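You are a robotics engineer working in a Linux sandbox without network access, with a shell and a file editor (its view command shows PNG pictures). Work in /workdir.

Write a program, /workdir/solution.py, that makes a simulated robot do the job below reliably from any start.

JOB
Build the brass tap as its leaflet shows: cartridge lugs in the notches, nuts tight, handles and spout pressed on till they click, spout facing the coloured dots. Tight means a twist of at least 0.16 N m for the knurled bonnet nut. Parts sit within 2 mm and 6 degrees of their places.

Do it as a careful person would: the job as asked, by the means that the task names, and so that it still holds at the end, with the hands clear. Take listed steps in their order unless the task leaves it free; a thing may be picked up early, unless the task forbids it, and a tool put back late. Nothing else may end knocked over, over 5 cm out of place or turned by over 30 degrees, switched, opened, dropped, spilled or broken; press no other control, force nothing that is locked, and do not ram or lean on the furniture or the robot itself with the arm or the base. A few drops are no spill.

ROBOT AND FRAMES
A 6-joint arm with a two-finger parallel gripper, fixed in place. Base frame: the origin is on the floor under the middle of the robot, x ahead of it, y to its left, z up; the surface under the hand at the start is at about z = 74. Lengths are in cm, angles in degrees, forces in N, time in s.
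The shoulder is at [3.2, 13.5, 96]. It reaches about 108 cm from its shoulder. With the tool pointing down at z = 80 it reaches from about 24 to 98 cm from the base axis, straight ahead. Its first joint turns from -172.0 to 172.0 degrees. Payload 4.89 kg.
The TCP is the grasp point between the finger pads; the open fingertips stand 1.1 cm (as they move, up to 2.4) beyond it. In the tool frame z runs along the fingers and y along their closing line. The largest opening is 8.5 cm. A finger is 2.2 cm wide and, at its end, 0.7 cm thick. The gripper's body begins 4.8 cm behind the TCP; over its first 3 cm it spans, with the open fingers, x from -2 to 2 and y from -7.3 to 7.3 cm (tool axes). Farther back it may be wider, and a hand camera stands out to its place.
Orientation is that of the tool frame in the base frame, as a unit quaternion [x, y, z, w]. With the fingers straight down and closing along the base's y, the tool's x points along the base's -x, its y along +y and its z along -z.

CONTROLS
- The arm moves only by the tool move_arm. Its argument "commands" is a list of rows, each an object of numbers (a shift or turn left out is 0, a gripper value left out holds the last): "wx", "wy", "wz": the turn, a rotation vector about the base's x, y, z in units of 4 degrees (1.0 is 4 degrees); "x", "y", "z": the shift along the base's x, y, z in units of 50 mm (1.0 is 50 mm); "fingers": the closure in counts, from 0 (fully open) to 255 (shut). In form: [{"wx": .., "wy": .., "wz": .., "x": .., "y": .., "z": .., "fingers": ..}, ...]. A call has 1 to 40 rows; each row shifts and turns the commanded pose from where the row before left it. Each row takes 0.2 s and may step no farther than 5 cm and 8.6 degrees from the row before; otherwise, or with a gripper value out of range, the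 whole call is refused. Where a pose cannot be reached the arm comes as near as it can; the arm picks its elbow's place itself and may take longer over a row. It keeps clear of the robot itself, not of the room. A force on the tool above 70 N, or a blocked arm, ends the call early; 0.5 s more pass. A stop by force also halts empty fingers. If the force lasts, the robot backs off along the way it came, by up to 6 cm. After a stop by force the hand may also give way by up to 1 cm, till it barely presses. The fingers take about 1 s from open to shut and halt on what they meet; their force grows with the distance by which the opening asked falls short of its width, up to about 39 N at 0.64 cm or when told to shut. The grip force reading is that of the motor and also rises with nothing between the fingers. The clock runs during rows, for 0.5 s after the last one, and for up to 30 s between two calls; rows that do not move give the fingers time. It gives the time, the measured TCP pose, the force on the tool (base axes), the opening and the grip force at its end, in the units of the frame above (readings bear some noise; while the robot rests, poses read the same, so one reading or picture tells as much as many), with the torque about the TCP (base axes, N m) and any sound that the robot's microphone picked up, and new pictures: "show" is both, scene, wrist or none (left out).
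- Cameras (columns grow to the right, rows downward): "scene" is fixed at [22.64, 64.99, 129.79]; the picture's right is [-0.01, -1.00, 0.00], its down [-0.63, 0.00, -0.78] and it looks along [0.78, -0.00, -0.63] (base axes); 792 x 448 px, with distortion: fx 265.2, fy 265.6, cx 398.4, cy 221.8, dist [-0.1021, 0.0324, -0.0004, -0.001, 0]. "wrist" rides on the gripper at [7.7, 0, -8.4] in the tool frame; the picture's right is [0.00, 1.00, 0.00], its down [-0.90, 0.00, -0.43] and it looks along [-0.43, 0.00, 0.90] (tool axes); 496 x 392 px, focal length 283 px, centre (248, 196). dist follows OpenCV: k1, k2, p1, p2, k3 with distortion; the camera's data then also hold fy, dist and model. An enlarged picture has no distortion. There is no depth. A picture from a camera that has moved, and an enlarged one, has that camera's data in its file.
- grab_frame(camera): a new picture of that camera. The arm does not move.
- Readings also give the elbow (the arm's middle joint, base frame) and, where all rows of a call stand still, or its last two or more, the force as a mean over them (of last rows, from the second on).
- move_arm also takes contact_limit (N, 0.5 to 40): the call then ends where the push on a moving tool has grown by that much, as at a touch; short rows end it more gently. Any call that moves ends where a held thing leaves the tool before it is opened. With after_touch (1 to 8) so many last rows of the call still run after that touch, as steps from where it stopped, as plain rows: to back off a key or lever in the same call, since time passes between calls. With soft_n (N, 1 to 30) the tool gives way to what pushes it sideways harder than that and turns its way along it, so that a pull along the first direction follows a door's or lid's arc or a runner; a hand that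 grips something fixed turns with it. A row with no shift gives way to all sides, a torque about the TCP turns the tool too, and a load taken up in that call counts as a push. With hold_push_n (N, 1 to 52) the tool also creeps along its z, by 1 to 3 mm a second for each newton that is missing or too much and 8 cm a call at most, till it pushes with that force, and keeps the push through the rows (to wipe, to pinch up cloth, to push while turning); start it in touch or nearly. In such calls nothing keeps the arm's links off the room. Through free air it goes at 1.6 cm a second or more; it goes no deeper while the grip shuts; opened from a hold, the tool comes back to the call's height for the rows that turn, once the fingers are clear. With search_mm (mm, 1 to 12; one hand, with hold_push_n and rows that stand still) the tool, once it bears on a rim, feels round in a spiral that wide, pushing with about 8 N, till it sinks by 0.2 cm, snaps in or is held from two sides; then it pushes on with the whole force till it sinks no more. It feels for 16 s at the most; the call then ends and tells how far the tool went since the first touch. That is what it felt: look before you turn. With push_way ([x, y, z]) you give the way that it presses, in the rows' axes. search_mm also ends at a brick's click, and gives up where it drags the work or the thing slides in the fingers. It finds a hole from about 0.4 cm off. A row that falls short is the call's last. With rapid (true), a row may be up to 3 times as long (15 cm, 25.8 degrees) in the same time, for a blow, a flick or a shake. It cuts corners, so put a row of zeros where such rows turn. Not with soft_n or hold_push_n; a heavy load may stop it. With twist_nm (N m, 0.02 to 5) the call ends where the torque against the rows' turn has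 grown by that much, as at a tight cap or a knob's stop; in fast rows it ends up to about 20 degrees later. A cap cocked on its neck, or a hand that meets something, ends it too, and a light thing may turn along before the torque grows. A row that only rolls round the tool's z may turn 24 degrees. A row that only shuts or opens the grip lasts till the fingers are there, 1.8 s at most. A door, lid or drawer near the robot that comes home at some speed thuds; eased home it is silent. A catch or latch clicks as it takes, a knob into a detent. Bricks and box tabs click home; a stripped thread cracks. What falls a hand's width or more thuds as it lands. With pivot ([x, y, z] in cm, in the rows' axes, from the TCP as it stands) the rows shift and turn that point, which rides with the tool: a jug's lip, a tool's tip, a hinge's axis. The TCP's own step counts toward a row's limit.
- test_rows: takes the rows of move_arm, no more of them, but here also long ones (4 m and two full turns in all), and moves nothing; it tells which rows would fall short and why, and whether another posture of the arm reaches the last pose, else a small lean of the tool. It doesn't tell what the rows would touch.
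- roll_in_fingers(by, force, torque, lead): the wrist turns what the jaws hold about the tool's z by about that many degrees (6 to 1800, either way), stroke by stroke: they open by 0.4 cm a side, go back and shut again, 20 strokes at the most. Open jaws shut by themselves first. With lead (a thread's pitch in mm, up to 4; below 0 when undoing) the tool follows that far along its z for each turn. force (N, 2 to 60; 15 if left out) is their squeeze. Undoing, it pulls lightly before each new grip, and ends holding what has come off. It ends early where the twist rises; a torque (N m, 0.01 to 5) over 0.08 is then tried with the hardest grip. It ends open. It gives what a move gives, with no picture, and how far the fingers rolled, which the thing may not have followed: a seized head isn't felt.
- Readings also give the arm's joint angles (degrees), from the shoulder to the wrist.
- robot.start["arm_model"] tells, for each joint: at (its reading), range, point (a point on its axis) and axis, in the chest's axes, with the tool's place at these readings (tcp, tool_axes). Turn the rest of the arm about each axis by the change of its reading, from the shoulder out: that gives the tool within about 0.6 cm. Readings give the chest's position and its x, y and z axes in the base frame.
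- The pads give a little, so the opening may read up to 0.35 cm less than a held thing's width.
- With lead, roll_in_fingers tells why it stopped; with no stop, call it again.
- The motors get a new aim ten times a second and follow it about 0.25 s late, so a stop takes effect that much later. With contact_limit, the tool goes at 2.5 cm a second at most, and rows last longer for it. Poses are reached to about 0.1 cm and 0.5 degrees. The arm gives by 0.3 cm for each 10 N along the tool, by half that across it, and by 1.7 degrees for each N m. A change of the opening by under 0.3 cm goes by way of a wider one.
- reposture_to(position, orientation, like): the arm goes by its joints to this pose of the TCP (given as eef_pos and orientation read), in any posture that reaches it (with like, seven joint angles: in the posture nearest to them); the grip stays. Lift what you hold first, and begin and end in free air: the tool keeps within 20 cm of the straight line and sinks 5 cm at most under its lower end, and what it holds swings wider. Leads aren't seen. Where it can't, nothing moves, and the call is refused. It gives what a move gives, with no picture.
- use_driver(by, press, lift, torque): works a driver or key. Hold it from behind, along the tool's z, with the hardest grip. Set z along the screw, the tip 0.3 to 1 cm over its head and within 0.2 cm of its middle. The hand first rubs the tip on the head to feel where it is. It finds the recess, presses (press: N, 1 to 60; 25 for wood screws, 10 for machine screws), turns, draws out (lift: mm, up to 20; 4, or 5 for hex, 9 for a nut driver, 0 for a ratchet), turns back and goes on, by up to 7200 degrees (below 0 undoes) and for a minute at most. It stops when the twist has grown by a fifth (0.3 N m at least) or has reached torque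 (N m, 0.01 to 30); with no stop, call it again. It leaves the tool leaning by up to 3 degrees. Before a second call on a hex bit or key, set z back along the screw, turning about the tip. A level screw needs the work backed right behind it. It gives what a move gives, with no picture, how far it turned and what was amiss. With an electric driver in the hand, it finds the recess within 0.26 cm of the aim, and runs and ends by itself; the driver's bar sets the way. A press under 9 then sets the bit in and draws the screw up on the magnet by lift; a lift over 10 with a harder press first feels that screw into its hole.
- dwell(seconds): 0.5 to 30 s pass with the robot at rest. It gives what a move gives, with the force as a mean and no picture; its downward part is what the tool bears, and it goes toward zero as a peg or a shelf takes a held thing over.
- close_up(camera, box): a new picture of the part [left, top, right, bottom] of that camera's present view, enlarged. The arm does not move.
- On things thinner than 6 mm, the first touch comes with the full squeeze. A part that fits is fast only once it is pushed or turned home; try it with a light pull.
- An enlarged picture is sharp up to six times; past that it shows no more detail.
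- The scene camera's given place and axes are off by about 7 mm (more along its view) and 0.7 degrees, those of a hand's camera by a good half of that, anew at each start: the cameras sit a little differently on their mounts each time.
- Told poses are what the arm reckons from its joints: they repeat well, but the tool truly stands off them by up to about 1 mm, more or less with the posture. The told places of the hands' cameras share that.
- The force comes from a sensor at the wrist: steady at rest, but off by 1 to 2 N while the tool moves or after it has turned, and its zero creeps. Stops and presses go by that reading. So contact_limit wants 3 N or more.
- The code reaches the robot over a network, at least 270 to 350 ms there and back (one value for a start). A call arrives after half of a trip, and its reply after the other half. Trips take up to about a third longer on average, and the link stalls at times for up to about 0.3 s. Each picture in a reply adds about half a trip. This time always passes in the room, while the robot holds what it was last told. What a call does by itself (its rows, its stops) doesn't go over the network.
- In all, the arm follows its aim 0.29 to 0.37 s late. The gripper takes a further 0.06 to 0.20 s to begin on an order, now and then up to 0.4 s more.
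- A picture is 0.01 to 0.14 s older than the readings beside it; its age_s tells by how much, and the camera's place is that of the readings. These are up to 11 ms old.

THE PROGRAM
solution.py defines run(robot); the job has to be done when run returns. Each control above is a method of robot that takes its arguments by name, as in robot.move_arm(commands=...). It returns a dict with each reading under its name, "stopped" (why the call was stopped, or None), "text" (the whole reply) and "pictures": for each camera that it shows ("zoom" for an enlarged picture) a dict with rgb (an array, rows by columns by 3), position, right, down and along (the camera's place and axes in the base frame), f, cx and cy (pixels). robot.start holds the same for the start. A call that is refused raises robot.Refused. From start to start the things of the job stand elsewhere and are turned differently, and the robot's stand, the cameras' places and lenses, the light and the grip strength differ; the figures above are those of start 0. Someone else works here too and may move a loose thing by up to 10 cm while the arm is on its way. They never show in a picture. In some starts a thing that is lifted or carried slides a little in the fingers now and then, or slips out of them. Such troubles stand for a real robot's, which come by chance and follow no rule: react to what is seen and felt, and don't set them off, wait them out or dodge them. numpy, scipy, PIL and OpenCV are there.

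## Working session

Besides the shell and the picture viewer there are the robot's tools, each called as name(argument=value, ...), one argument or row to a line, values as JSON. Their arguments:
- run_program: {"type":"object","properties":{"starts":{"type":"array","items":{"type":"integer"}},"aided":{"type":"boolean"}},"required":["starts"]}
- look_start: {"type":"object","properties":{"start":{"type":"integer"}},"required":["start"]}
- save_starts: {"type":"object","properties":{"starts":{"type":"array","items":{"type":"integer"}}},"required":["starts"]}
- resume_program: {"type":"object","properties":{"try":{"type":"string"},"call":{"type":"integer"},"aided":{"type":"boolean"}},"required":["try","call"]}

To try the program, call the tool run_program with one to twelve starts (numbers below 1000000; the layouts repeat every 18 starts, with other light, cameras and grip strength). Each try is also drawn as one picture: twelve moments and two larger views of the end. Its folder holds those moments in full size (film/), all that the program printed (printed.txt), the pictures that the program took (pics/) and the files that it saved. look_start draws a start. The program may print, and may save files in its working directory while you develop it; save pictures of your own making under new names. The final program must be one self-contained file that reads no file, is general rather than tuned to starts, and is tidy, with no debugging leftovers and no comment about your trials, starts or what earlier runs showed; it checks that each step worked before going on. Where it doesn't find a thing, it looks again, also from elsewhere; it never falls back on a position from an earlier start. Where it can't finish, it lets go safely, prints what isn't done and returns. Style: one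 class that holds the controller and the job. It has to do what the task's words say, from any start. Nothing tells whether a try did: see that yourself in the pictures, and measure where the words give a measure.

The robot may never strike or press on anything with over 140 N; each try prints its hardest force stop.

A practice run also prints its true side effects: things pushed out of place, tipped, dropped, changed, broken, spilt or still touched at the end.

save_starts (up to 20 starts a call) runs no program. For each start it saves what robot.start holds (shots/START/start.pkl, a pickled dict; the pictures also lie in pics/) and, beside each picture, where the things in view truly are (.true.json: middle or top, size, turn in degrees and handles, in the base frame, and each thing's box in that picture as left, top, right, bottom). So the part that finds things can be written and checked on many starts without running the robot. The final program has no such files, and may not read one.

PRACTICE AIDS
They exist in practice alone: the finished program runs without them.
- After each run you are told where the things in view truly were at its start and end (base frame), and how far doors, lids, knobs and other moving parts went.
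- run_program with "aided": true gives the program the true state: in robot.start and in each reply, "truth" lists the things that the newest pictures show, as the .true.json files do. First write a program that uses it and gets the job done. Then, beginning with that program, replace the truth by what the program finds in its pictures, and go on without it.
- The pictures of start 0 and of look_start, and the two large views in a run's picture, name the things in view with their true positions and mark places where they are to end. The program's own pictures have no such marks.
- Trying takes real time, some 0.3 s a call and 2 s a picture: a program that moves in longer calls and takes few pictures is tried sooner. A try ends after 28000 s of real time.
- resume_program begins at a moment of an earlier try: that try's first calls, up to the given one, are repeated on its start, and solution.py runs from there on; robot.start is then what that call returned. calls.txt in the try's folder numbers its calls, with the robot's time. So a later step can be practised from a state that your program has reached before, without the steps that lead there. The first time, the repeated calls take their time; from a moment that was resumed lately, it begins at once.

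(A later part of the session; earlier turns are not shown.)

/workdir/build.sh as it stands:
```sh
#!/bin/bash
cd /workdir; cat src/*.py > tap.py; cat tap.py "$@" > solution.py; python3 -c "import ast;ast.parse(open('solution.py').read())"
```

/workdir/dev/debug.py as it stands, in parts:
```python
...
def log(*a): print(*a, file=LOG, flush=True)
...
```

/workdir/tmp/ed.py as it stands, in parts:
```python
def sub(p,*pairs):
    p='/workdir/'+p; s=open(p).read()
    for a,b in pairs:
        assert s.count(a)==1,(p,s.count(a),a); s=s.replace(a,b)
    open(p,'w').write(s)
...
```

```bash
cd /workdir && cat src/60_find.py src/70_handle.py
```

```text
    # ------------------------------------------------------------------ finding the loose parts

    def find_leaflet(self, views):
        """Places the leaflet where its white paper stands out best from the table round its lower end."""
        half = LEAFLET_WIDTH / 2
        inside, outside = (apply(turn(LEAFLET_LEAN * Y), np.vstack([
            grid((0,), np.arange(-20, 21, 2), (0.1 + inset,)), grid((0,), (inset - half, half - inset), range(1, 12))]))
            for inset in (0.35, -0.45))
        frames = np.array([self.tap @ pose((x, y, 0)) @ turn(yaw * Z) for x, y, yaw in
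                           product(np.arange(21.5, 29, 0.4), np.arange(-14, 14, 0.5), range(-7, 8))])
        scores = np.zeros(len(frames))
        for view in views:
            blue = cv2.GaussianBlur(view.rgb[..., 2].astype(np.float32), (0, 0), 1) + 1
            paper, beside = (self.sample(blue, self.project(
                view, points @ frames[:, :3, :3].transpose(0, 2, 1) + frames[:, None, :3, 3])[0]) for points in (inside, outside))
            scores += np.sum(np.clip(paper - beside, -60, 60) * (np.minimum(paper, beside) > 45), 1)
        if scores.max() > 900:
            self.leaflet = frames[scores.argmax()]

    def covered(self, view, solids, margin):
        """The pixels that these solids may fill."""
        mask = np.zeros(view.rgb.shape[:2], np.uint8)
        rims = ring(np.arange(0, 360, 22.5))
        for middle, half, is_round in solids:
            points = np.vstack([rims - Z, rims + Z]) if is_round else grid(*[np.linspace(-1, 1, 9)] * 3)
            pixels, depth = self.project(view, apply(middle, points * (half + margin)))
            if np.sum(depth > 2) > 2:
                cv2.fillConvexPoly(mask, cv2.convexHull(np.round(pixels[depth > 2]).astype(np.int32)), 1)
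        return mask > 0

    def strangeness(self, view, points, size):
        """How much brass and paint that no known thing explains the view shows round each point."""
        found = {name: image > 0.5 for name, image in self.materials(view).items()}
        known = self.covered(view, placed(self.tap, BRASS_BODY + [rod(dot - 0.1 * Z, dot, DOT_RADIUS) for dot in DOTS.values()])
                             + [solid for part in self.loose + self.fitted for solid in self.solids_of(part)], 0.35)
        known |= self.covered(view, self.leaflet_solids(), 0.8)
        scale = view.f / (np.linalg.norm(points - view.camera[:3, 3], axis=1).min() + 1)
        telling = (found["brass"] | found["blue"]) & ~known
        count, blobs = cv2.connectedComponents((telling | (found["red"] | found["glare"]) & ~known).astype(np.uint8))
        areas = [np.bincount(blobs[mask], minlength=count) / scale ** 2 for mask in (telling, found["red"])]
        keep = (areas[0] > 0.12) | (areas[1] > 4.5)
        keep[0] = False
        shrink = min(1.0, 3 / (size * scale))
        mask = cv2.resize(keep[blobs].astype(np.float32), None, fx=shrink, fy=shrink, interpolation=cv2.INTER_AREA)
        mask = cv2.GaussianBlur(mask, (0, 0), size * scale * shrink, borderType=cv2.BORDER_CONSTANT)
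        pixels = (self.project(view, points)[0] + 0.5) * shrink - 0.5
        return np.concatenate([self.sample(mask, piece) for piece in np.array_split(pixels, len(pixels) // 30000 + 1)])

    def survey(self, stations):
        """Looks over these places of the table and takes a close look at everything new there."""
        views = [self.snap() for x, y in stations
                 if self.go_and_see(apply(self.tap, (x, y, BOARD_TOP)), (33, 36, 40), slant=14, rows=(130,))]
        if self.leaflet is None:
            self.find_leaflet(views)
        ground = apply(self.tap, grid(np.arange(-30, 44, 0.4), np.arange(-58, 58, 0.4), (2.4,)))
        for size, least in ((4.0, 0.16), (1.2, 0.09)):
            untried = np.ones(len(ground))
            for _ in range(14 * bool(views)):
                if size > 2 and any(part.kind == "spout" for part in self.loose + self.fitted):
                    break
                strange = np.max([self.strangeness(view, ground, size) for view in views], 0) * untried
                if strange.max() < least:
                    break
                spot = ground[strange.argmax()]
                untried *= np.linalg.norm(ground - spot, axis=1) > 2 * size
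                self.inspect(spot, size)

    def inspect(self, spot, size):
        """Looks at the thing near a spot from two or three sides and adds it to the loose parts."""
        big, views = size > 2, []
        for slant in (15, 35, 40):
            if not self.go_and_see(spot, (30, 34, 38) if big else (19, 22, 26, 30), avoid=views, slant=slant):
                continue
            views.append(self.zoom(spot, 4.5 * size))
            if len(views) < 3:
                around = spot * (1, 1, 0) + grid(*[np.arange(-3, 3.1, 0.25) * size] * 2, self.tap[2, 3] + np.arange(1, 12, 0.5))
                strange = np.min([self.strangeness(view, around, size) for view in views], 0)
                if strange.max() < 0.06:
                    return
                spot = around[np.argmax(strange / (1 + (np.linalg.norm(around - spot, axis=1) / (5 * size)) ** 2))]
            if len(views) > 1:
                part = self.identify(spot, views, big)
                if part and (big or len(views) == 3 or angle(part.pose[:3, 2], Z) < 4):
                    self.add_loose(part)
                    return

    def identify(self, spot, views, big):
        """The part that explains the pictures of a spot best, or None if none does."""
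        sorts = [(["spout"] if big else ["nut", "collar"], None)]
        near = spot + grid(*[np.arange(-2.4, 2.5, 0.4)] * 2, (0,))
        for colour in () if big else SIDE:
            if any(self.sample(self.materials(view)[colour], self.project(view, near)[0]).sum() > 1.5 for view in views):
                sorts.append((PAINTED, colour))
        found = [(*self.recognise(kinds, colour, spot, views, 5.0 if big else 2.2), colour) for kinds, colour in sorts]
        kind, frame, verdict, colour = max(found, key=lambda entry: entry[2][0])
        return Record(kind=kind, colour=colour, pose=self.settled(kind, frame)) if self.convincing(verdict) else None

    @staticmethod
    def convincing(verdict):
        return verdict[1] > 0.62 and verdict[2] > 0.2

    def settled(self, kind, frame):
        """The pose made exact where the part stands flat on the table or the board."""
        middle = self.shapes[kind].middle
        for level in self.tap[2, 3] + np.array([0, BOARD_TOP]):
            if angle(frame[:3, 2], Z) < 4 and abs(frame[2, 3] - level) < 0.2:
                frame = turn_about(apply(frame, middle), swing(frame[:3, 2], Z)) @ frame
                frame[2, 3] = (frame[2, 3] + level) / 2
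        return frame

    def add_loose(self, part):
        middle = apply(part.pose, self.shapes[part.kind].middle)
        self.loose = [other for other in self.loose
                      if np.linalg.norm(apply(other.pose, self.shapes[other.kind].middle) - middle) > 1.5] + [part]

    def forget(self, part):
        self.loose = [other for other in self.loose if other is not part]

    def matching(self, kind, side):
        return [part for part in self.loose if part.kind == kind and part.colour in (side, None)]

    def look_for(self, steps, rounds):
        """Surveys round after round of stations until the parts for these steps are all known."""
        for stations in rounds:
            if all(len(self.matching(kind, side)) >= (1 if kind in PAINTED else sum(kind == other for other, _ in steps))
                   for kind, side in steps):
                return
            self.survey(stations)

    # ------------------------------------------------------------------ picking up and putting down

    def holds_for(self, kind):
        """Ways to hold a part, from its top or its foot, with the tool leaning from its axis by various angles."""
        ways = [(GRIPS[kind], False, lean) for lean in ((-45, -35, -55) if kind == "spout" else (0, 15, -15, 30, -30, 45, -45, 55, -55))]
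        if kind in GRIPS_FROM_FOOT:
            ways += [(GRIPS_FROM_FOOT[kind], True, lean) for lean in (40, -40, 50, -50)]
        holds = []
        for ((width, low, high), from_foot, lean), aside in product(ways, (0, -0.15, 0.15, -0.4, 0.4, -0.7, 0.7)):
            tip = self.fingertip(width)
            tool = ((pose(high * Z) @ turn(180 * Y) if from_foot else pose(low * Z))
                    @ pose((aside, 0, PAD_HALF * abs(np.sin(np.radians(lean))))) @ turn((180 + lean) * Y) @ pose(-tip * Z))
            axis = apply(inverse(tool), np.arange(low, high, 0.05)[:, None] * Z)
            pinched = axis[(np.abs(axis[:, 0]) < PAD_HALF) & (axis[:, 2] < tip)]
            if len(pinched) > 9 and (lean or not aside):
                holds.append(Record(tool=tool, width=width, lean=abs(lean), from_foot=from_foot, length=0.05 * len(pinched),
                                    pinch=apply(tool, pinched.mean(0))))
        return holds

    def grips_for(self, part):
        """All grips on a part where it lies, each with a cost for awkwardness and for extra handling."""
        spins = {"spout": [90, 270, 70, 110, 250, 290], "cartridge": [0, 180, 12, -12, 168, 192]}.get(part.kind, [])
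        if part.kind != "spout":
            spins += list(np.degrees(np.arctan2(part.pose[2, 1], part.pose[2, 0])) + np.arange(0, 360, 15))
        grips = []
        for hold, spin in product(self.holds_for(part.kind), spins):
            askew = abs((spin + 90) % 180 - 90)
            if part.kind == "spout":
                cost = abs(hold.lean - 45) + 90 - askew
            elif hold.lean:
                cost = 70 + 60 * hold.from_foot + 0.6 * hold.lean + 2 * max(hold.lean - 45, 0)
            else:
                cost = 0 if part.kind != "cartridge" else askew / 2 if askew < 25 else 70
            grips.append(Record(kind=part.kind, in_hand=inverse(turn(spin * Z) @ hold.tool), width=hold.width,
                                pinch=hold.pinch, cost=cost - 20 * min(hold.length, 1.2)))
        return grips

    def plan_grips(self, part):
        """The grips that the hand can get to, best first, with their opening and the way back to hover."""
        grips = self.grips_for(part)
        tools = part.pose @ np.linalg.inv([grip.in_hand for grip in grips])
        tilts = angle(tools[:, :3, 2], -Z)
        costs = [grip.cost for grip in grips] + 2 * np.maximum(tilts - 42, 0) + np.abs(self.roll_of(tools)) / 14
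        usable = self.arm_joints(tools)[4] & (tilts < 63)
        solids = self.obstacles(without=part)
        for width in dict.fromkeys(grip.width for grip in grips):
            order = [i for i in np.argsort(costs) if usable[i] and grips[i].width == width]
            for first in range(0, len(order), 100):
                batch, plans = order[first:first + 100], []
                for (spare, surcharge), upward in product(((2.0, 0), (0.8, 8)), (False, True)):
                    gaps, backs = self.room_to_grip(tools[batch], solids, width, width + spare, upward)
                    plans += [(costs[i] + surcharge + upward - 25 * min(gap, 0.8), grips[i], width + spare, back)
                              for i, gap, back in zip(batch, gaps, backs) if gap > 0]
                for _, grip, opening, back in sorted(plans, key=lambda plan: plan[0]):
                    if self.can_go_on(grip, part):
                        yield grip, opening, back

    def room_to_grip(self, tools, solids, width, opening, upward):
        """The gap that the open hand keeps on its way in to each grip (negative if blocked), and that way."""
        closing = tools[:, :3, 1]
        backs = unit(Z - closing * closing[:, 2:]) if upward else -tools[:, :3, 2]
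        balls = self.hand_balls(opening)
        lowest = np.min(tools[:, 2, :3] @ balls[:, :3].T + tools[:, 2, 3:] - balls[:, 3], 1)
        backs = backs * np.maximum(6.0, (self.tap[2, 3] + CLUTTER_TOP + 0.6 - lowest) / backs[:, 2])[:, None]
        gaps = self.clearance(tools, solids, width) - 0.03
        for share, needed in ((0, 0.03), (0.1, 0.1), (0.25, 0.2), (0.5, 0.3), (0.75, 0.3), (1, 0.5)):
            alive = np.flatnonzero(gaps > 0)
            backed = tools[alive]
            backed[:, :3, 3] += backs[alive] * share
            gap = self.clearance(backed, solids, opening)
            gaps[alive] = np.where(gap < needed, -1, gap if share <= 0.1 else np.minimum(gaps[alive], gap))
        return gaps, backs

    def can_go_on(self, grip, part):
        """Whether a part in this grip can be mounted, or else put down for a better one."""
        if part.kind == "spout":
            return bool(self.ways_to_seat(grip, None))
        return self.fit_to_mount(grip) or self.way_to_stand(grip, part) is not None

    @staticmethod
    def fit_to_mount(part):
        """Whether the part sits in the hand so that it can go on the tap without a new grip."""
        upright = angle(part.in_hand[:3, 2], -Z) < (4 if part.kind == "nut" else 9)
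        return part.kind == "spout" or upright and (part.kind != "cartridge" or abs(part.in_hand[0, 0]) > 0.8)

    def pick_up(self, part):
        """Grips a loose part, after a last look from just above it, and lifts it."""
        shape = self.shapes[part.kind]
        for (grip, opening, back), _ in zip(self.plan_grips(part), range(12)):
            if self.travel(pose(back) @ part.pose @ inverse(grip.in_hand)):
                break
        else:
            self.forget(part)
            raise RuntimeError(f"there is no clear way to the {part.kind}")
        self.set_fingers(max(opening, 6.5))
        view = self.zoom(apply(part.pose, 6 * Z if part.kind == "spout" else shape.middle), 9 if part.kind == "spout" else 4.5)
        screens = self.screens_near(part.pose[:3, 3])
        prior = (part.pose, shape.middle, np.eye(4), (0.3, 0.3, 0.02, 0.3, 0.3, 2))
        seen = self.refine(part.kind, part.pose, [view], (0.25, 0.15, 0.1, 0.07, 0.05), screens, prior, lugs=True)
        if not self.convincing(self.judge(part.kind, part.colour, seen, [view], screens)) or np.abs(seen - part.pose).max() > 0.5:
            self.forget(part)
            raise RuntimeError(f"the {part.kind} is no longer where it was seen")
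        part.pose = seen
        self.set_fingers(opening)
        tool = part.pose @ inverse(grip.in_hand)
        self.move(pose(4.5 * unit(back)) @ tool, step=2)
        if not self.move(tool, step=0.45, contact_limit=6) and np.linalg.norm((tool - self.tool)[:3, 3]) > 0.25:
            self.forget(part)
            raise RuntimeError(f"the fingers met something on the way to the {part.kind}")
        self.set_fingers(0)
        self.forget(part)
        if abs(self.width - grip.width + 0.08) > 0.35:
            self.set_fingers(opening)
            raise RuntimeError(f"the fingers did not close on the {part.kind} as planned")
        part.in_hand, part.width, part.pinch, self.held = grip.in_hand, grip.width, grip.pinch, part
        self.withdraw()
        self.look_in_hand(part)

    def look_in_hand(self, part):
        """Measures how the held part sits between the fingers."""
        shape = self.shapes[part.kind]
        if self.width < part.width - 0.6:
            self.lose_hold()
        sight = 2.5 * Z if part.kind == "spout" else shape.middle
        view = self.zoom(apply(self.tool @ part.in_hand, sight), 4.5 if part.kind == "spout" else 3.3)
        expected, pinch = view.tool @ part.in_hand, part.pinch
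        found = []
        for shifts, pitches, spreads in (([(0, 0, 0)], [0], (0.3, 0.1, 0.06, 1, 2, 6)),
                                         (grid((-0.5, 0, 0.5), (0,), (-0.5, 0, 0.5, 1)), (-12, 0, 12), (1, 0.1, 1, 1.5, 10, 6))):
            for shift, pitch in product(shifts, pitches):
                frame = pose(view.tool[:3, :3] @ shift) @ turn_about(apply(expected, pinch), pitch * view.tool[:3, 1]) @ expected
                frame = self.refine(part.kind, frame, [view], (0.35, 0.25, 0.15, 0.1, 0.07, 0.05), (), (expected, pinch, view.tool, spreads))
                found.append((self.judge(part.kind, part.colour, frame, [view]), frame, spreads))
            verdict, frame, spreads = max(found, key=lambda entry: entry[0][0])
            if verdict[1] > 0.75 and verdict[2] > 0.2:
                break
        if part.kind == "cartridge":
            frame = self.align_lugs(part.colour, frame, [view])
            frame = self.refine(part.kind, frame, [view], (0.05, 0.05, 0.04), (), (frame, pinch, view.tool, spreads), lugs=True)
        if self.convincing(verdict):
            part.in_hand = inverse(view.tool) @ frame
        return self.convincing(verdict)

    def way_to_stand(self, load, part=None):
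        """A tool pose that puts the load on a free bit of the board, upright or else on its side, or None."""
        axis = load.in_hand[:3, 2]
        up = axis if angle(axis, -Z) < 62 else unit(axis[2] * axis - Z)
        level = turn(swing(up, Z))
        points = apply(level @ load.in_hand, self.shapes[load.kind].hull)
        foot = np.r_[points[:, :2].mean(0), points[:, 2].min()]
        solids = self.obstacles(without=part)
        spots = apply(self.tap, grid(range(-5, 18, 2), range(-33, 34, 2), (BOARD_TOP,)))
        room = distance_to(solids[2:], spots + Z)
        reach = np.linalg.norm((spots - SHOULDER)[:, :2], axis=1)
        costs = np.maximum(reach - 72, 0) + np.linalg.norm(spots - self.tool[:3, 3], axis=1) / 12 - 3 * np.minimum(room, 7)
        for spot in spots[np.argsort(costs)[:12]]:
            tools = np.array([pose(spot) @ turn(spin * Z) @ pose(-foot) @ level for spin in range(0, 360, 20)])
            gaps = np.min([self.clearance(pose(rise * Z) @ tools, solids, load.width + 1.5, False)
                           for rise in (0.5, 4, 8)], 0)
            if gaps.max() > 0.55:
                outward = np.abs(tools[:, :3, :3] @ axis @ unit((spot - SHOULDER) * (1, 1, 0)))
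                merits = 5 * np.minimum(gaps, 0.8) - np.abs(self.roll_of(tools)) / 90 - 3 * outward
                return tools[np.argmax(np.where(gaps > 0.55, merits, -99))]
        return None

    def put_down(self, part):
        """Stands the held part on the board and lets go of it."""
        tool = self.way_to_stand(part)
        if tool is None or not self.travel(pose(CLUTTER_TOP * Z) @ tool):
            raise RuntimeError(f"there is no place to put the {part.kind} down")
        if self.move(pose(1.5 * Z) @ tool, step=0.5, contact_limit=6):
            self.move(pose(-1.0 * Z) @ tool, step=0.1, contact_limit=3.5)
        self.let_go(part)

    def let_go(self, part):
        part.pose, self.held = self.tool @ part.in_hand, None
        self.set_fingers(part.width + 1.6)
        self.withdraw(6.0)
```

```bash
cd /workdir && cat src/80_job.py src/90_run.py dev/debug.py; cat tmp/ed.py tmp/mont.py
```

```text
    # ------------------------------------------------------------------ the assembly

    def seat_of(self, kind, side):
        return self.tap @ pose((0, SIDE.get(side, 0), LEVELS[kind][2])) @ turn((kind == "cartridge") * 90 * Z)

    def foot_level(self, part):
        return (self.tool @ part.in_hand)[2, 3] - self.tap[2, 3]

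    def ways_to_seat(self, part, side):
        """The part's final poses for which the hand has room, best first."""
        spins = {"cartridge": (0, 180), "spout": (0,)}.get(part.kind, range(0, 360, 15))
        seats = np.array([self.seat_of(part.kind, side) @ turn(spin * Z) for spin in spins])
        tools = seats @ inverse(part.in_hand)
        solids = [solid for solid in self.obstacles() if distance_to([solid], seats[0, :3, 3]) > 2.6]
        gaps = np.min([self.clearance(pose(rise * Z) @ tools, solids, part.width + 1.6, False) for rise in (0, 3, 6)], 0)
        costs = np.abs(self.roll_of(tools)) / 60 - np.minimum(gaps, 2)
        return [seats[i] for i in np.argsort(costs) if gaps[i] > 0.3]

    def lower_onto_tap(self, part, side):
        """Takes the held part over its place and lowers it until it rests there."""
        meets, rests, home = LEVELS[part.kind]

        def tool_for(level):
            return pose((level - home) * Z) @ seat @ inverse(part.in_hand)

        for seat in self.ways_to_seat(part, side)[:4]:
            if self.travel(tool_for(meets + 2.5)):
                break
        else:
            raise RuntimeError(f"there is no clear way to the place of the {part.kind}")
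        if not self.look_in_hand(part) or not self.fit_to_mount(part):
            raise RuntimeError(f"the {part.kind} has shifted in the fingers")
        self.clicked = False
        self.move(tool_for(meets + 0.6), step=0.7)
        self.move(tool_for(home - 0.4), step=0.14, contact_limit=5)
        for _ in range(3):
            if self.foot_level(part) < rests + 0.22 or self.clicked:
                return
            self.feel_for_hole()
        raise RuntimeError(f"the {part.kind} does not go down to its place")

    def feel_for_hole(self):
        self.take_reading(self.robot.move_arm(commands=[{}] * 10, hold_push_n=11, search_mm=4, push_way=[0, 0, -1]))

    def press(self, force, rows=(), **options):
        self.send(list(rows) or [(0 * Z, 0 * Z)] * 5, hold_push_n=force, **options)

    def drop_lugs(self, part):
        """Turns the cartridge to and fro under a light push until its lugs sink into the notches."""
        home, turned = LEVELS["cartridge"][2], 0
        for goal in (0, 3, 6, 9, 3, -3, -6, -9, -12, -15, -6, 3, 12, 15):
            if self.foot_level(part) < home + 0.14:
                return
            steps = max(abs(goal - turned) // 3, 1) * 2
            self.press(5, [(0 * Z, (goal - turned) / steps * Z)] * steps + [(0 * Z, 0 * Z)] * 2)
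            turned = goal

    def screw_down(self, part):
        """Runs the nut down its thread and tightens it; returns whether it came tight at the thread's end."""
        seat = self.seat_of("nut", part.side)
        level = self.tool[2, 3]
        part.pose, self.held = seat, None
        self.set_fingers(part.width + 1.0)
        upright = turn_about(self.tool[:3, 3], swing(self.tool[:3, 2], -Z)) @ self.tool
        upright[:2, 3] = seat[:2, 3]
        self.move(pose(0.6 * Z) @ upright)
        self.move(pose((level - upright[2, 3]) * Z) @ upright)
        for _ in range(3):
            self.take_reading(self.robot.roll_in_fingers(by=1440, force=20, torque=NUT_TORQUE, lead=NUT_PITCH_MM))
            if self.reply["stopped"]:
                break
        self.withdraw(6.0)
        return "torque" in (self.reply["stopped"] or "")

    def mount(self, part, side):
        part.side = side
        self.lower_onto_tap(part, side)
        if part.kind == "nut":
            return self.screw_down(part)
        if part.kind == "cartridge":
            self.drop_lugs(part)
        elif part.kind != "collar":
            self.move(pose(-0.6 * Z) @ self.tool, step=0.06, contact_limit=6)
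        self.let_go(part)
        return part.kind in ("cartridge", "collar") or self.clicked

    def check_seat(self, part, side):
        """Measures a mounted part from two sides; returns whether it sits in its place."""
        seat, views = self.seat_of(part.kind, side), []
        shape = self.shapes[part.kind]
        big = part.kind == "spout"
        middle = apply(seat, shape.height * 0.7 * Z - big * BEND_RADIUS * X)
        self.fitted.append(part)
        try:
            self.set_fingers(FULL_OPENING)
            for slant in (45, 45):
                if self.go_and_see(middle, (28, 32) if big else (17, 20, 24), avoid=views, slant=slant):
                    views.append(self.zoom(middle, 13 if big else 3.8))
        finally:
            self.fitted.pop()
        screens = placed(self.tap, BRASS_BODY[:1] + BRASS_BODY[2:] * (part.kind == "cartridge")) + [
            solid for other in self.fitted if other.side != side or big for solid in self.solids_of(other)]
        frame = self.refine(part.kind, part.pose, views, (0.4, 0.3, 0.2, 0.15, 0.1, 0.07, 0.05), screens)
        verdict = self.judge(part.kind, part.colour, frame, views, screens)
        part.pose = frame
        error = inverse(seat) @ frame
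        self.report(part, error, verdict, views, screens)
        return self.convincing(verdict) and np.abs(error[:3, 3]).max() < 0.2 and angle(error[:3, 2], Z) < 4

    def report(self, *_):
        pass

    def fit_part(self, kind, side):
        """One try at a step of the leaflet."""
        near = [tuple(apply(inverse(self.tap), self.tool[:3, 3])[:2])]
        self.look_for([(kind, side)], (near, STATIONS, OUTER_STATIONS))
        parts = self.matching(kind, side)
        if not parts:
            raise RuntimeError(f"the {kind} is nowhere to be seen")
        part = min(parts, key=lambda part: angle(part.pose[:3, 2], Z))
        for _ in range(4):
            self.pick_up(part)
            if self.fit_to_mount(part):
                break
            self.put_down(part)
            self.set_fingers(FULL_OPENING)
            self.inspect(apply(part.pose, self.shapes[kind].middle), 1.2)
            if not self.matching(kind, side):
                raise RuntimeError(f"the {kind} is not where it was put")
            part = self.matching(kind, side)[-1]
        done = self.mount(part, side)
        self.check_seat(part, side)
        self.fitted.append(part)

    def build(self):
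        if not (self.find_tap() and self.calibrate()):
            print("Not done: the tap body wasn't found.")
            return
        self.look_for(STEPS, (STATIONS, STATIONS, OUTER_STATIONS))
        for kind, side in STEPS:
            for _ in range(6):
                try:
                    self.fit_part(kind, side)
                    break
                except RuntimeError as trouble:
                    print("Setback:", trouble)
                    if self.held:
                        self.withdraw()
                        self.put_down(self.held)
                    else:
                        self.withdraw()
                    self.set_fingers(FULL_OPENING)
            else:
                print("Not done:", kind, side)
                return


def run(robot):
    TapBuilder(robot).build()


import pickle, time, traceback
LOG = open('log.txt', 'w')
def log(*a): print(*a, file=LOG, flush=True)
def r2(a, n=2): return np.round(np.asarray(a, float), n).tolist()
class Spy:
    def __init__(s, robot): s.r = robot; s.start = robot.start; s.Refused = robot.Refused; s.truth = robot.start.get('truth'); s.n = 0
    def __getattr__(s, n):
        def f(**k):
            r = getattr(s.r, n)(**k); s.n += 1
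            if r.get('truth') and r['pictures']: s.truth = r['truth']
            extra = [l for l in r['text'].splitlines() if l.startswith(('heard', 'stopped', 'the tool went', 'fingers rolled', 'note', 'row'))]
            log('  %d %s t%.0f' % (s.n, n, r['time_s']), {a: b for a, b in k.items() if a != 'commands'}, len(k.get('commands', [])), r2(r['eef_pos']), 'F', r2(r['ft_force'], 1), 'T', r2(r['torque']), 'w', r['width'], extra or '')
            return r
        return f
class Dev(TapBuilder):
    saved = []
    def draw(s, name, kind, F, views, screens=()):
        ims = []
        for v in views:
            im = v.rgb.copy(); e = s.edges_of(s.shapes[kind], F, v, list(screens), True)
            if len(e):
                px, n, L, sc = s.across_edges(v, e)
                for p, nn, l, q in zip(px, n, L, sc):
                    t = nn[::-1] * (1, -1) * l * q * .25
                    cv2.line(im, tuple(np.round((p - t) * 16).astype(int)), tuple(np.round((p + t) * 16).astype(int)), (0, 255, 0), 1, cv2.LINE_AA, 4)
            ims.append(im)
        if ims: cv2.imwrite('v%03d_%s_%s.jpg' % (s.robot.n, name, kind), np.hstack(ims)[..., ::-1])
    def strip(s, v): return dict(jpg=cv2.imencode('.png', v.rgb)[1], told=v.told, camera=v.camera, f=v.f, centre=v.centre, tool=v.tool, width=v.width)
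    def zoom(s, *a): s.last = super().zoom(*a); return s.last
    def true_of(s, kind, F):
        c = apply(F, s.shapes[kind].middle); ts = [t for t in s.robot.truth or [] if kind in t['name'] and (kind != 'spout' or 'collar' not in t['name'])]
        return min(ts, key=lambda t: np.linalg.norm(c - t['centre'])) if ts else None
    def look_in_hand(s, part):
        before = part.in_hand.copy(); ok = super().look_in_hand(part); v = s.last; F = v.tool @ part.in_hand; t = s.true_of(part.kind, F)
        s.saved.append(dict(what='hand', kind=part.kind, colour=part.colour, before=before, after=part.in_hand.copy(), view=s.strip(v), truth=t, tap=s.tap, n=s.robot.n))
        s.draw('hand', part.kind, F, [v])
        log('HAND', part.kind, ok, r2(s.judge(part.kind, part.colour, F, [v])), 'shift', r2((part.in_hand - before)[:3, 3]), 'turn', r2(turn_of(part.in_hand @ inverse(before)), 1), 'vs truth', t and (r2(apply(F, s.shapes[part.kind].middle) - t['centre']), t['tilt'], t['yaw'], r2(np.degrees(np.arctan2(F[1, 0], F[0, 0])), 1)))
        return ok
    def report(s, part, error, verdict, views, screens):
        s.draw('seat', part.kind, part.pose, views, screens)
        s.saved.append(dict(what='seat', kind=part.kind, colour=part.colour, side=part.side, pose=part.pose.copy(), views=[s.strip(v) for v in views], screens=screens, truth=s.true_of(part.kind, part.pose), tap=s.tap, n=s.robot.n))
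        log('SEAT', part.kind, r2(error[:3, 3]), 'tilt', r2(angle(error[:3, 2], Z), 1), 'yaw', r2(np.degrees(np.arctan2(error[1, 0], error[0, 0])), 1), r2(verdict), s.true_of(part.kind, part.pose))
    def identify(s, spot, views, big):
        p = super().identify(spot, views, big)
        log('IDENT', r2(apply(inverse(s.tap), spot), 1), len(views), p and (p.kind, p.colour, r2(angle(p.pose[:3, 2], Z), 1)))
        if p is None: s.saved.append(dict(what='unknown', spot=spot, views=[s.strip(v) for v in views], tap=s.tap, n=s.robot.n))
        return p
def traced(name):
    inner = getattr(Dev, name)
    def f(s, *a, **k):
        log(name.upper(), *[getattr(x, 'kind', x) if not isinstance(x, np.ndarray) else r2(x, 1) for x in a])
        r = inner(s, *a, **k)
        if name in ('lower_onto_tap', 'drop_lugs'): log('LEVEL', r2(s.foot_level(a[0])), 'off', r2(apply(inverse(s.tap), (s.tool @ a[0].in_hand)[:3, 3])[:2]))
        return r
    setattr(Dev, name, f)
for name in 'survey inspect pick_up put_down lower_onto_tap feel_for_hole drop_lugs screw_down let_go check_seat fit_part withdraw'.split(): traced(name)
def run(robot):
    b = Dev(Spy(robot)); t0 = time.process_time()
    try: b.build()
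    except Exception: traceback.print_exc(limit=-3)
    pickle.dump(b.saved, open('saved.pkl', 'wb')); log('cpu', time.process_time() - t0)
def sub(p,*pairs):
    p='/workdir/'+p; s=open(p).read()
    for a,b in pairs:
        assert s.count(a)==1,(p,s.count(a),a); s=s.replace(a,b)
    open(p,'w').write(s)
def between(p,a,b,new):
    p='/workdir/'+p; s=open(p).read(); i=s.index(a); j=s.index(b,i) if b else len(s); open(p,'w').write(s[:i]+new+s[j:])
import sys,cv2,numpy as np
out=sys.argv[1]; cols=int(sys.argv[2]); sc=float(sys.argv[3]); fs=sys.argv[4:]
ims=[cv2.imread(f) for f in fs]
ims=[cv2.resize(i,None,fx=sc,fy=sc,interpolation=cv2.INTER_CUBIC if sc>1 else cv2.INTER_AREA) for i in ims]
H=max(i.shape[0] for i in ims); W=max(i.shape[1] for i in ims)
rows=(len(ims)+cols-1)//cols
M=np.zeros((rows*H,cols*W,3),np.uint8)
for k,(i,f) in enumerate(zip(ims,fs)):
    cv2.putText(i,f.split('/')[-1][:-4],(3,14),0,0.5,(0,255,0),1)
    M[k//cols*H:k//cols*H+i.shape[0],k%cols*W:k%cols*W+i.shape[1]]=i
cv2.imwrite(out,M)
```

```bash
cd /workdir && ./build.sh dev/debug.py
```

```text
(no output)
```

run_program(
  starts=[1,3],
  aided=true,
)

```text
start 1: the program ran to its end; ended at 5 s after 3 calls; force stops 0; side effects: none; picture: runs/020_start1/film.png
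truly, at the start (base frame, cm): red valve cartridge middle [70.7, 18.6, 78.0], turned -142.0 degrees; blue valve cartridge middle [59.8, 44.1, 78.0], turned 122.0 degrees; spout collar middle [71.3, 5.5, 76.2], turned 178.0 degrees; knurled bonnet nut middle [77.8, 31.2, 76.0], turned -132.0 degrees; red tap handle middle [58.3, 32.7, 76.7], turned -99.0 degrees; knurled bonnet nut middle [72.0, 23.9, 76.0], turned 94.0 degrees; blue tap handle middle [76.4, 17.8, 76.7], turned -148.0 degrees; brass spout middle [63.7, -10.5, 77.3], turned 99.0 degrees
truly, at the end (base frame, cm): red valve cartridge middle [70.7, 18.6, 78.0], turned -142.0 degrees; blue valve cartridge middle [59.8, 44.1, 78.0], turned 122.0 degrees; spout collar middle [71.3, 5.5, 76.2], turned 178.0 degrees; knurled bonnet nut middle [77.8, 31.2, 76.0], turned -132.0 degrees; red tap handle middle [58.3, 32.7, 76.7], turned -99.0 degrees; knurled bonnet nut middle [72.0, 23.9, 76.0], turned 94.0 degrees; blue tap handle middle [76.4, 17.8, 76.7], turned -148.0 degrees; brass spout middle [63.7, -10.5, 77.3], turned 99.0 degrees; tap body middle [61.9, 16.5, 79.7], turned -90.0 degrees; grey parts board middle [67.9, 16.5, 75.2], turned -90.0 degrees
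Traceback (most recent call last):
  File "solution.py", line 576, in find_tap
    self.tap = self.tap_from_dots(self.snap())
                                  ~~~~~~~~~^^
  File "solution.py", line 446, in snap
    return self.take_view(self.robot.grab_frame(camera="wrist")["pictures"]["wrist"])
                          ~~~~~~~~~~~~~~~~~~~~~^^^^^^^^^^^^^^^^
  File "solution.py", line 1302, in f
    log('  %d %s t%.0f' % (s.n, n, r['time_s']), {a: b for a, b in k.items() if a != 'commands'}, len(k.get('commands', [])), r2(r['eef_pos']), 'F', r2(r['ft_force'], 1), 'T', r2(r['torque']), 'w', r['width'], extra or '')
                                   ~^^^^^^^^^^
KeyError: 'time_s'

start 3: the program ran to its end; ended at 4 s after 3 calls; force stops 0; side effects: none; picture: runs/020_start3/film.png
truly, at the start (base frame, cm): red valve cartridge middle [46.4, 22.6, 76.8], turned -56.0 degrees; blue valve cartridge middle [52.5, 46.9, 78.0], turned 166.0 degrees; spout collar middle [74.5, -9.9, 76.2], turned -29.0 degrees; knurled bonnet nut middle [68.2, 3.9, 76.0], turned -130.0 degrees; red tap handle middle [68.7, 21.0, 76.7], turned 115.0 degrees; knurled bonnet nut middle [71.7, 33.6, 76.0], turned 145.0 degrees; blue tap handle middle [82.8, 43.9, 75.5], turned -117.0 degrees; brass spout middle [58.7, -15.5, 77.3], turned 100.0 degrees; tap body middle [56.9, 11.5, 79.7], turned -90.0 degrees; grey parts board middle [62.9, 11.5, 75.2], turned -90.0 degrees
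truly, at the end (base frame, cm): red valve cartridge middle [46.4, 22.6, 76.8], turned -56.0 degrees; blue valve cartridge middle [52.5, 46.9, 78.0], turned 166.0 degrees; knurled bonnet nut middle [68.2, 3.9, 76.0], turned -130.0 degrees; red tap handle middle [68.7, 21.0, 76.7], turned 115.0 degrees; knurled bonnet nut middle [71.7, 33.6, 76.0], turned 145.0 degrees; blue tap handle middle [82.8, 43.9, 75.5], turned -117.0 degrees; brass spout middle [58.7, -15.5, 77.3], turned 100.0 degrees; tap body middle [56.9, 11.5, 79.7], turned -90.0 degrees; grey parts board middle [62.9, 11.5, 75.2], turned -90.0 degrees; tap leaflet middle [90.4, 8.5, 87.3], turned -88.0 degrees
Traceback (most recent call last):
  File "solution.py", line 1319, in zoom
    def zoom(s, *a): s.last = super().zoom(*a); return s.last
                              ~~~~~~~~~~~~^^^^
  File "solution.py", line 462, in zoom
    return self.take_view(self.robot.close_up(camera="wrist", box=corners)["pictures"]["zoom"])
                          ~~~~~~~~~~~~~~~~~~~^^^^^^^^^^^^^^^^^^^^^^^^^^^^^
  File "solution.py", line 1302, in f
    log('  %d %s t%.0f' % (s.n, n, r['time_s']), {a: b for a, b in k.items() if a != 'commands'}, len(k.get('commands', [])), r2(r['eef_pos']), 'F', r2(r['ft_force'], 1), 'T', r2(r['torque']), 'w', r['width'], extra or '')
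                                   ~^^^^^^^^^^
KeyError: 'time_s'
```

```bash
cd /workdir && PYTHONPATH=tmp python3 - <<'E'
from ed import *
sub('dev/debug.py',("            extra = [","            if 'time_s' not in r: log('  %d %s' % (s.n, n), k.get('box', '')); return r\n            if set(r) - s.keys: log('KEYS', {a: r[a] for a in set(r) - s.keys if a not in ('text', 'pictures', 'truth')}); s.keys |= set(r)\n            extra = ["),
("s.n = 0\n","s.n = 0; s.keys = set(robot.start)\n"))
E
./build.sh dev/debug.py
```

```text
(no output)
```

run_program(
  starts=[1,3],
  aided=true,
)

```text
start 1: the program ran to its end; ended at 1114 s after 548 calls; force stops 0; side effects: none; picture: runs/021_start1/film.png
truly, at the start (base frame, cm): red valve cartridge middle [70.7, 18.6, 78.0], turned -142.0 degrees; blue valve cartridge middle [59.8, 44.1, 78.0], turned 122.0 degrees; spout collar middle [71.3, 5.5, 76.2], turned 178.0 degrees; knurled bonnet nut middle [77.8, 31.2, 76.0], turned -132.0 degrees; red tap handle middle [58.3, 32.7, 76.7], turned -99.0 degrees; knurled bonnet nut middle [72.0, 23.9, 76.0], turned 94.0 degrees; blue tap handle middle [76.4, 17.8, 76.7], turned -148.0 degrees; brass spout middle [63.7, -10.5, 77.3], turned 99.0 degrees
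truly, at the end (base frame, cm): spout collar middle [62.0, 16.4, 82.1], turned -152.0 degrees; knurled bonnet nut middle [61.9, 9.0, 83.4], turned -144.0 degrees; red tap handle middle [61.9, 24.0, 86.0], turned -159.0 degrees; knurled bonnet nut middle [61.9, 24.0, 83.4], turned 98.0 degrees; blue tap handle middle [62.0, 9.0, 86.0], turned -143.0 degrees; brass spout middle [57.2, 16.5, 92.3], turned -91.0 degrees; tap body middle [61.9, 16.5, 79.7], turned -90.0 degrees; grey parts board middle [67.9, 16.5, 75.2], turned -90.0 degrees; tap leaflet middle [96.4, 21.2, 87.3], turned -88.0 degrees
Setback: the handle is nowhere to be seen

start 3: the program ran to its end; ended at 743 s after 313 calls; force stops 0; side effects: none; picture: runs/021_start3/film.png
truly, at the start (base frame, cm): red valve cartridge middle [46.4, 22.6, 76.8], turned -56.0 degrees; blue valve cartridge middle [52.5, 46.9, 78.0], turned 166.0 degrees; spout collar middle [74.5, -9.9, 76.2], turned -29.0 degrees; knurled bonnet nut middle [68.2, 3.9, 76.0], turned -130.0 degrees; red tap handle middle [68.7, 21.0, 76.7], turned 115.0 degrees; knurled bonnet nut middle [71.7, 33.6, 76.0], turned 145.0 degrees; blue tap handle middle [82.8, 43.9, 75.5], turned -117.0 degrees; brass spout middle [58.7, -15.5, 77.3], turned 100.0 degrees; tap body middle [56.9, 11.5, 79.7], turned -90.0 degrees; grey parts board middle [62.9, 11.5, 75.2], turned -90.0 degrees
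truly, at the end (base frame, cm): spout collar middle [57.0, 11.5, 82.1], turned -59.0 degrees; knurled bonnet nut middle [56.9, 4.0, 83.4], turned -138.0 degrees; red tap handle middle [57.0, 19.0, 86.0], turned 115.0 degrees; knurled bonnet nut middle [56.9, 19.0, 83.4], turned 136.0 degrees; blue tap handle middle [57.0, 4.0, 86.0], turned -143.0 degrees; brass spout middle [51.9, 11.4, 92.3], turned -90.0 degrees; tap body middle [56.9, 11.5, 79.7], turned -90.0 degrees; grey parts board middle [62.9, 11.5, 75.2], turned -90.0 degrees; tap leaflet middle [90.4, 8.5, 87.3], turned -88.0 degrees
```

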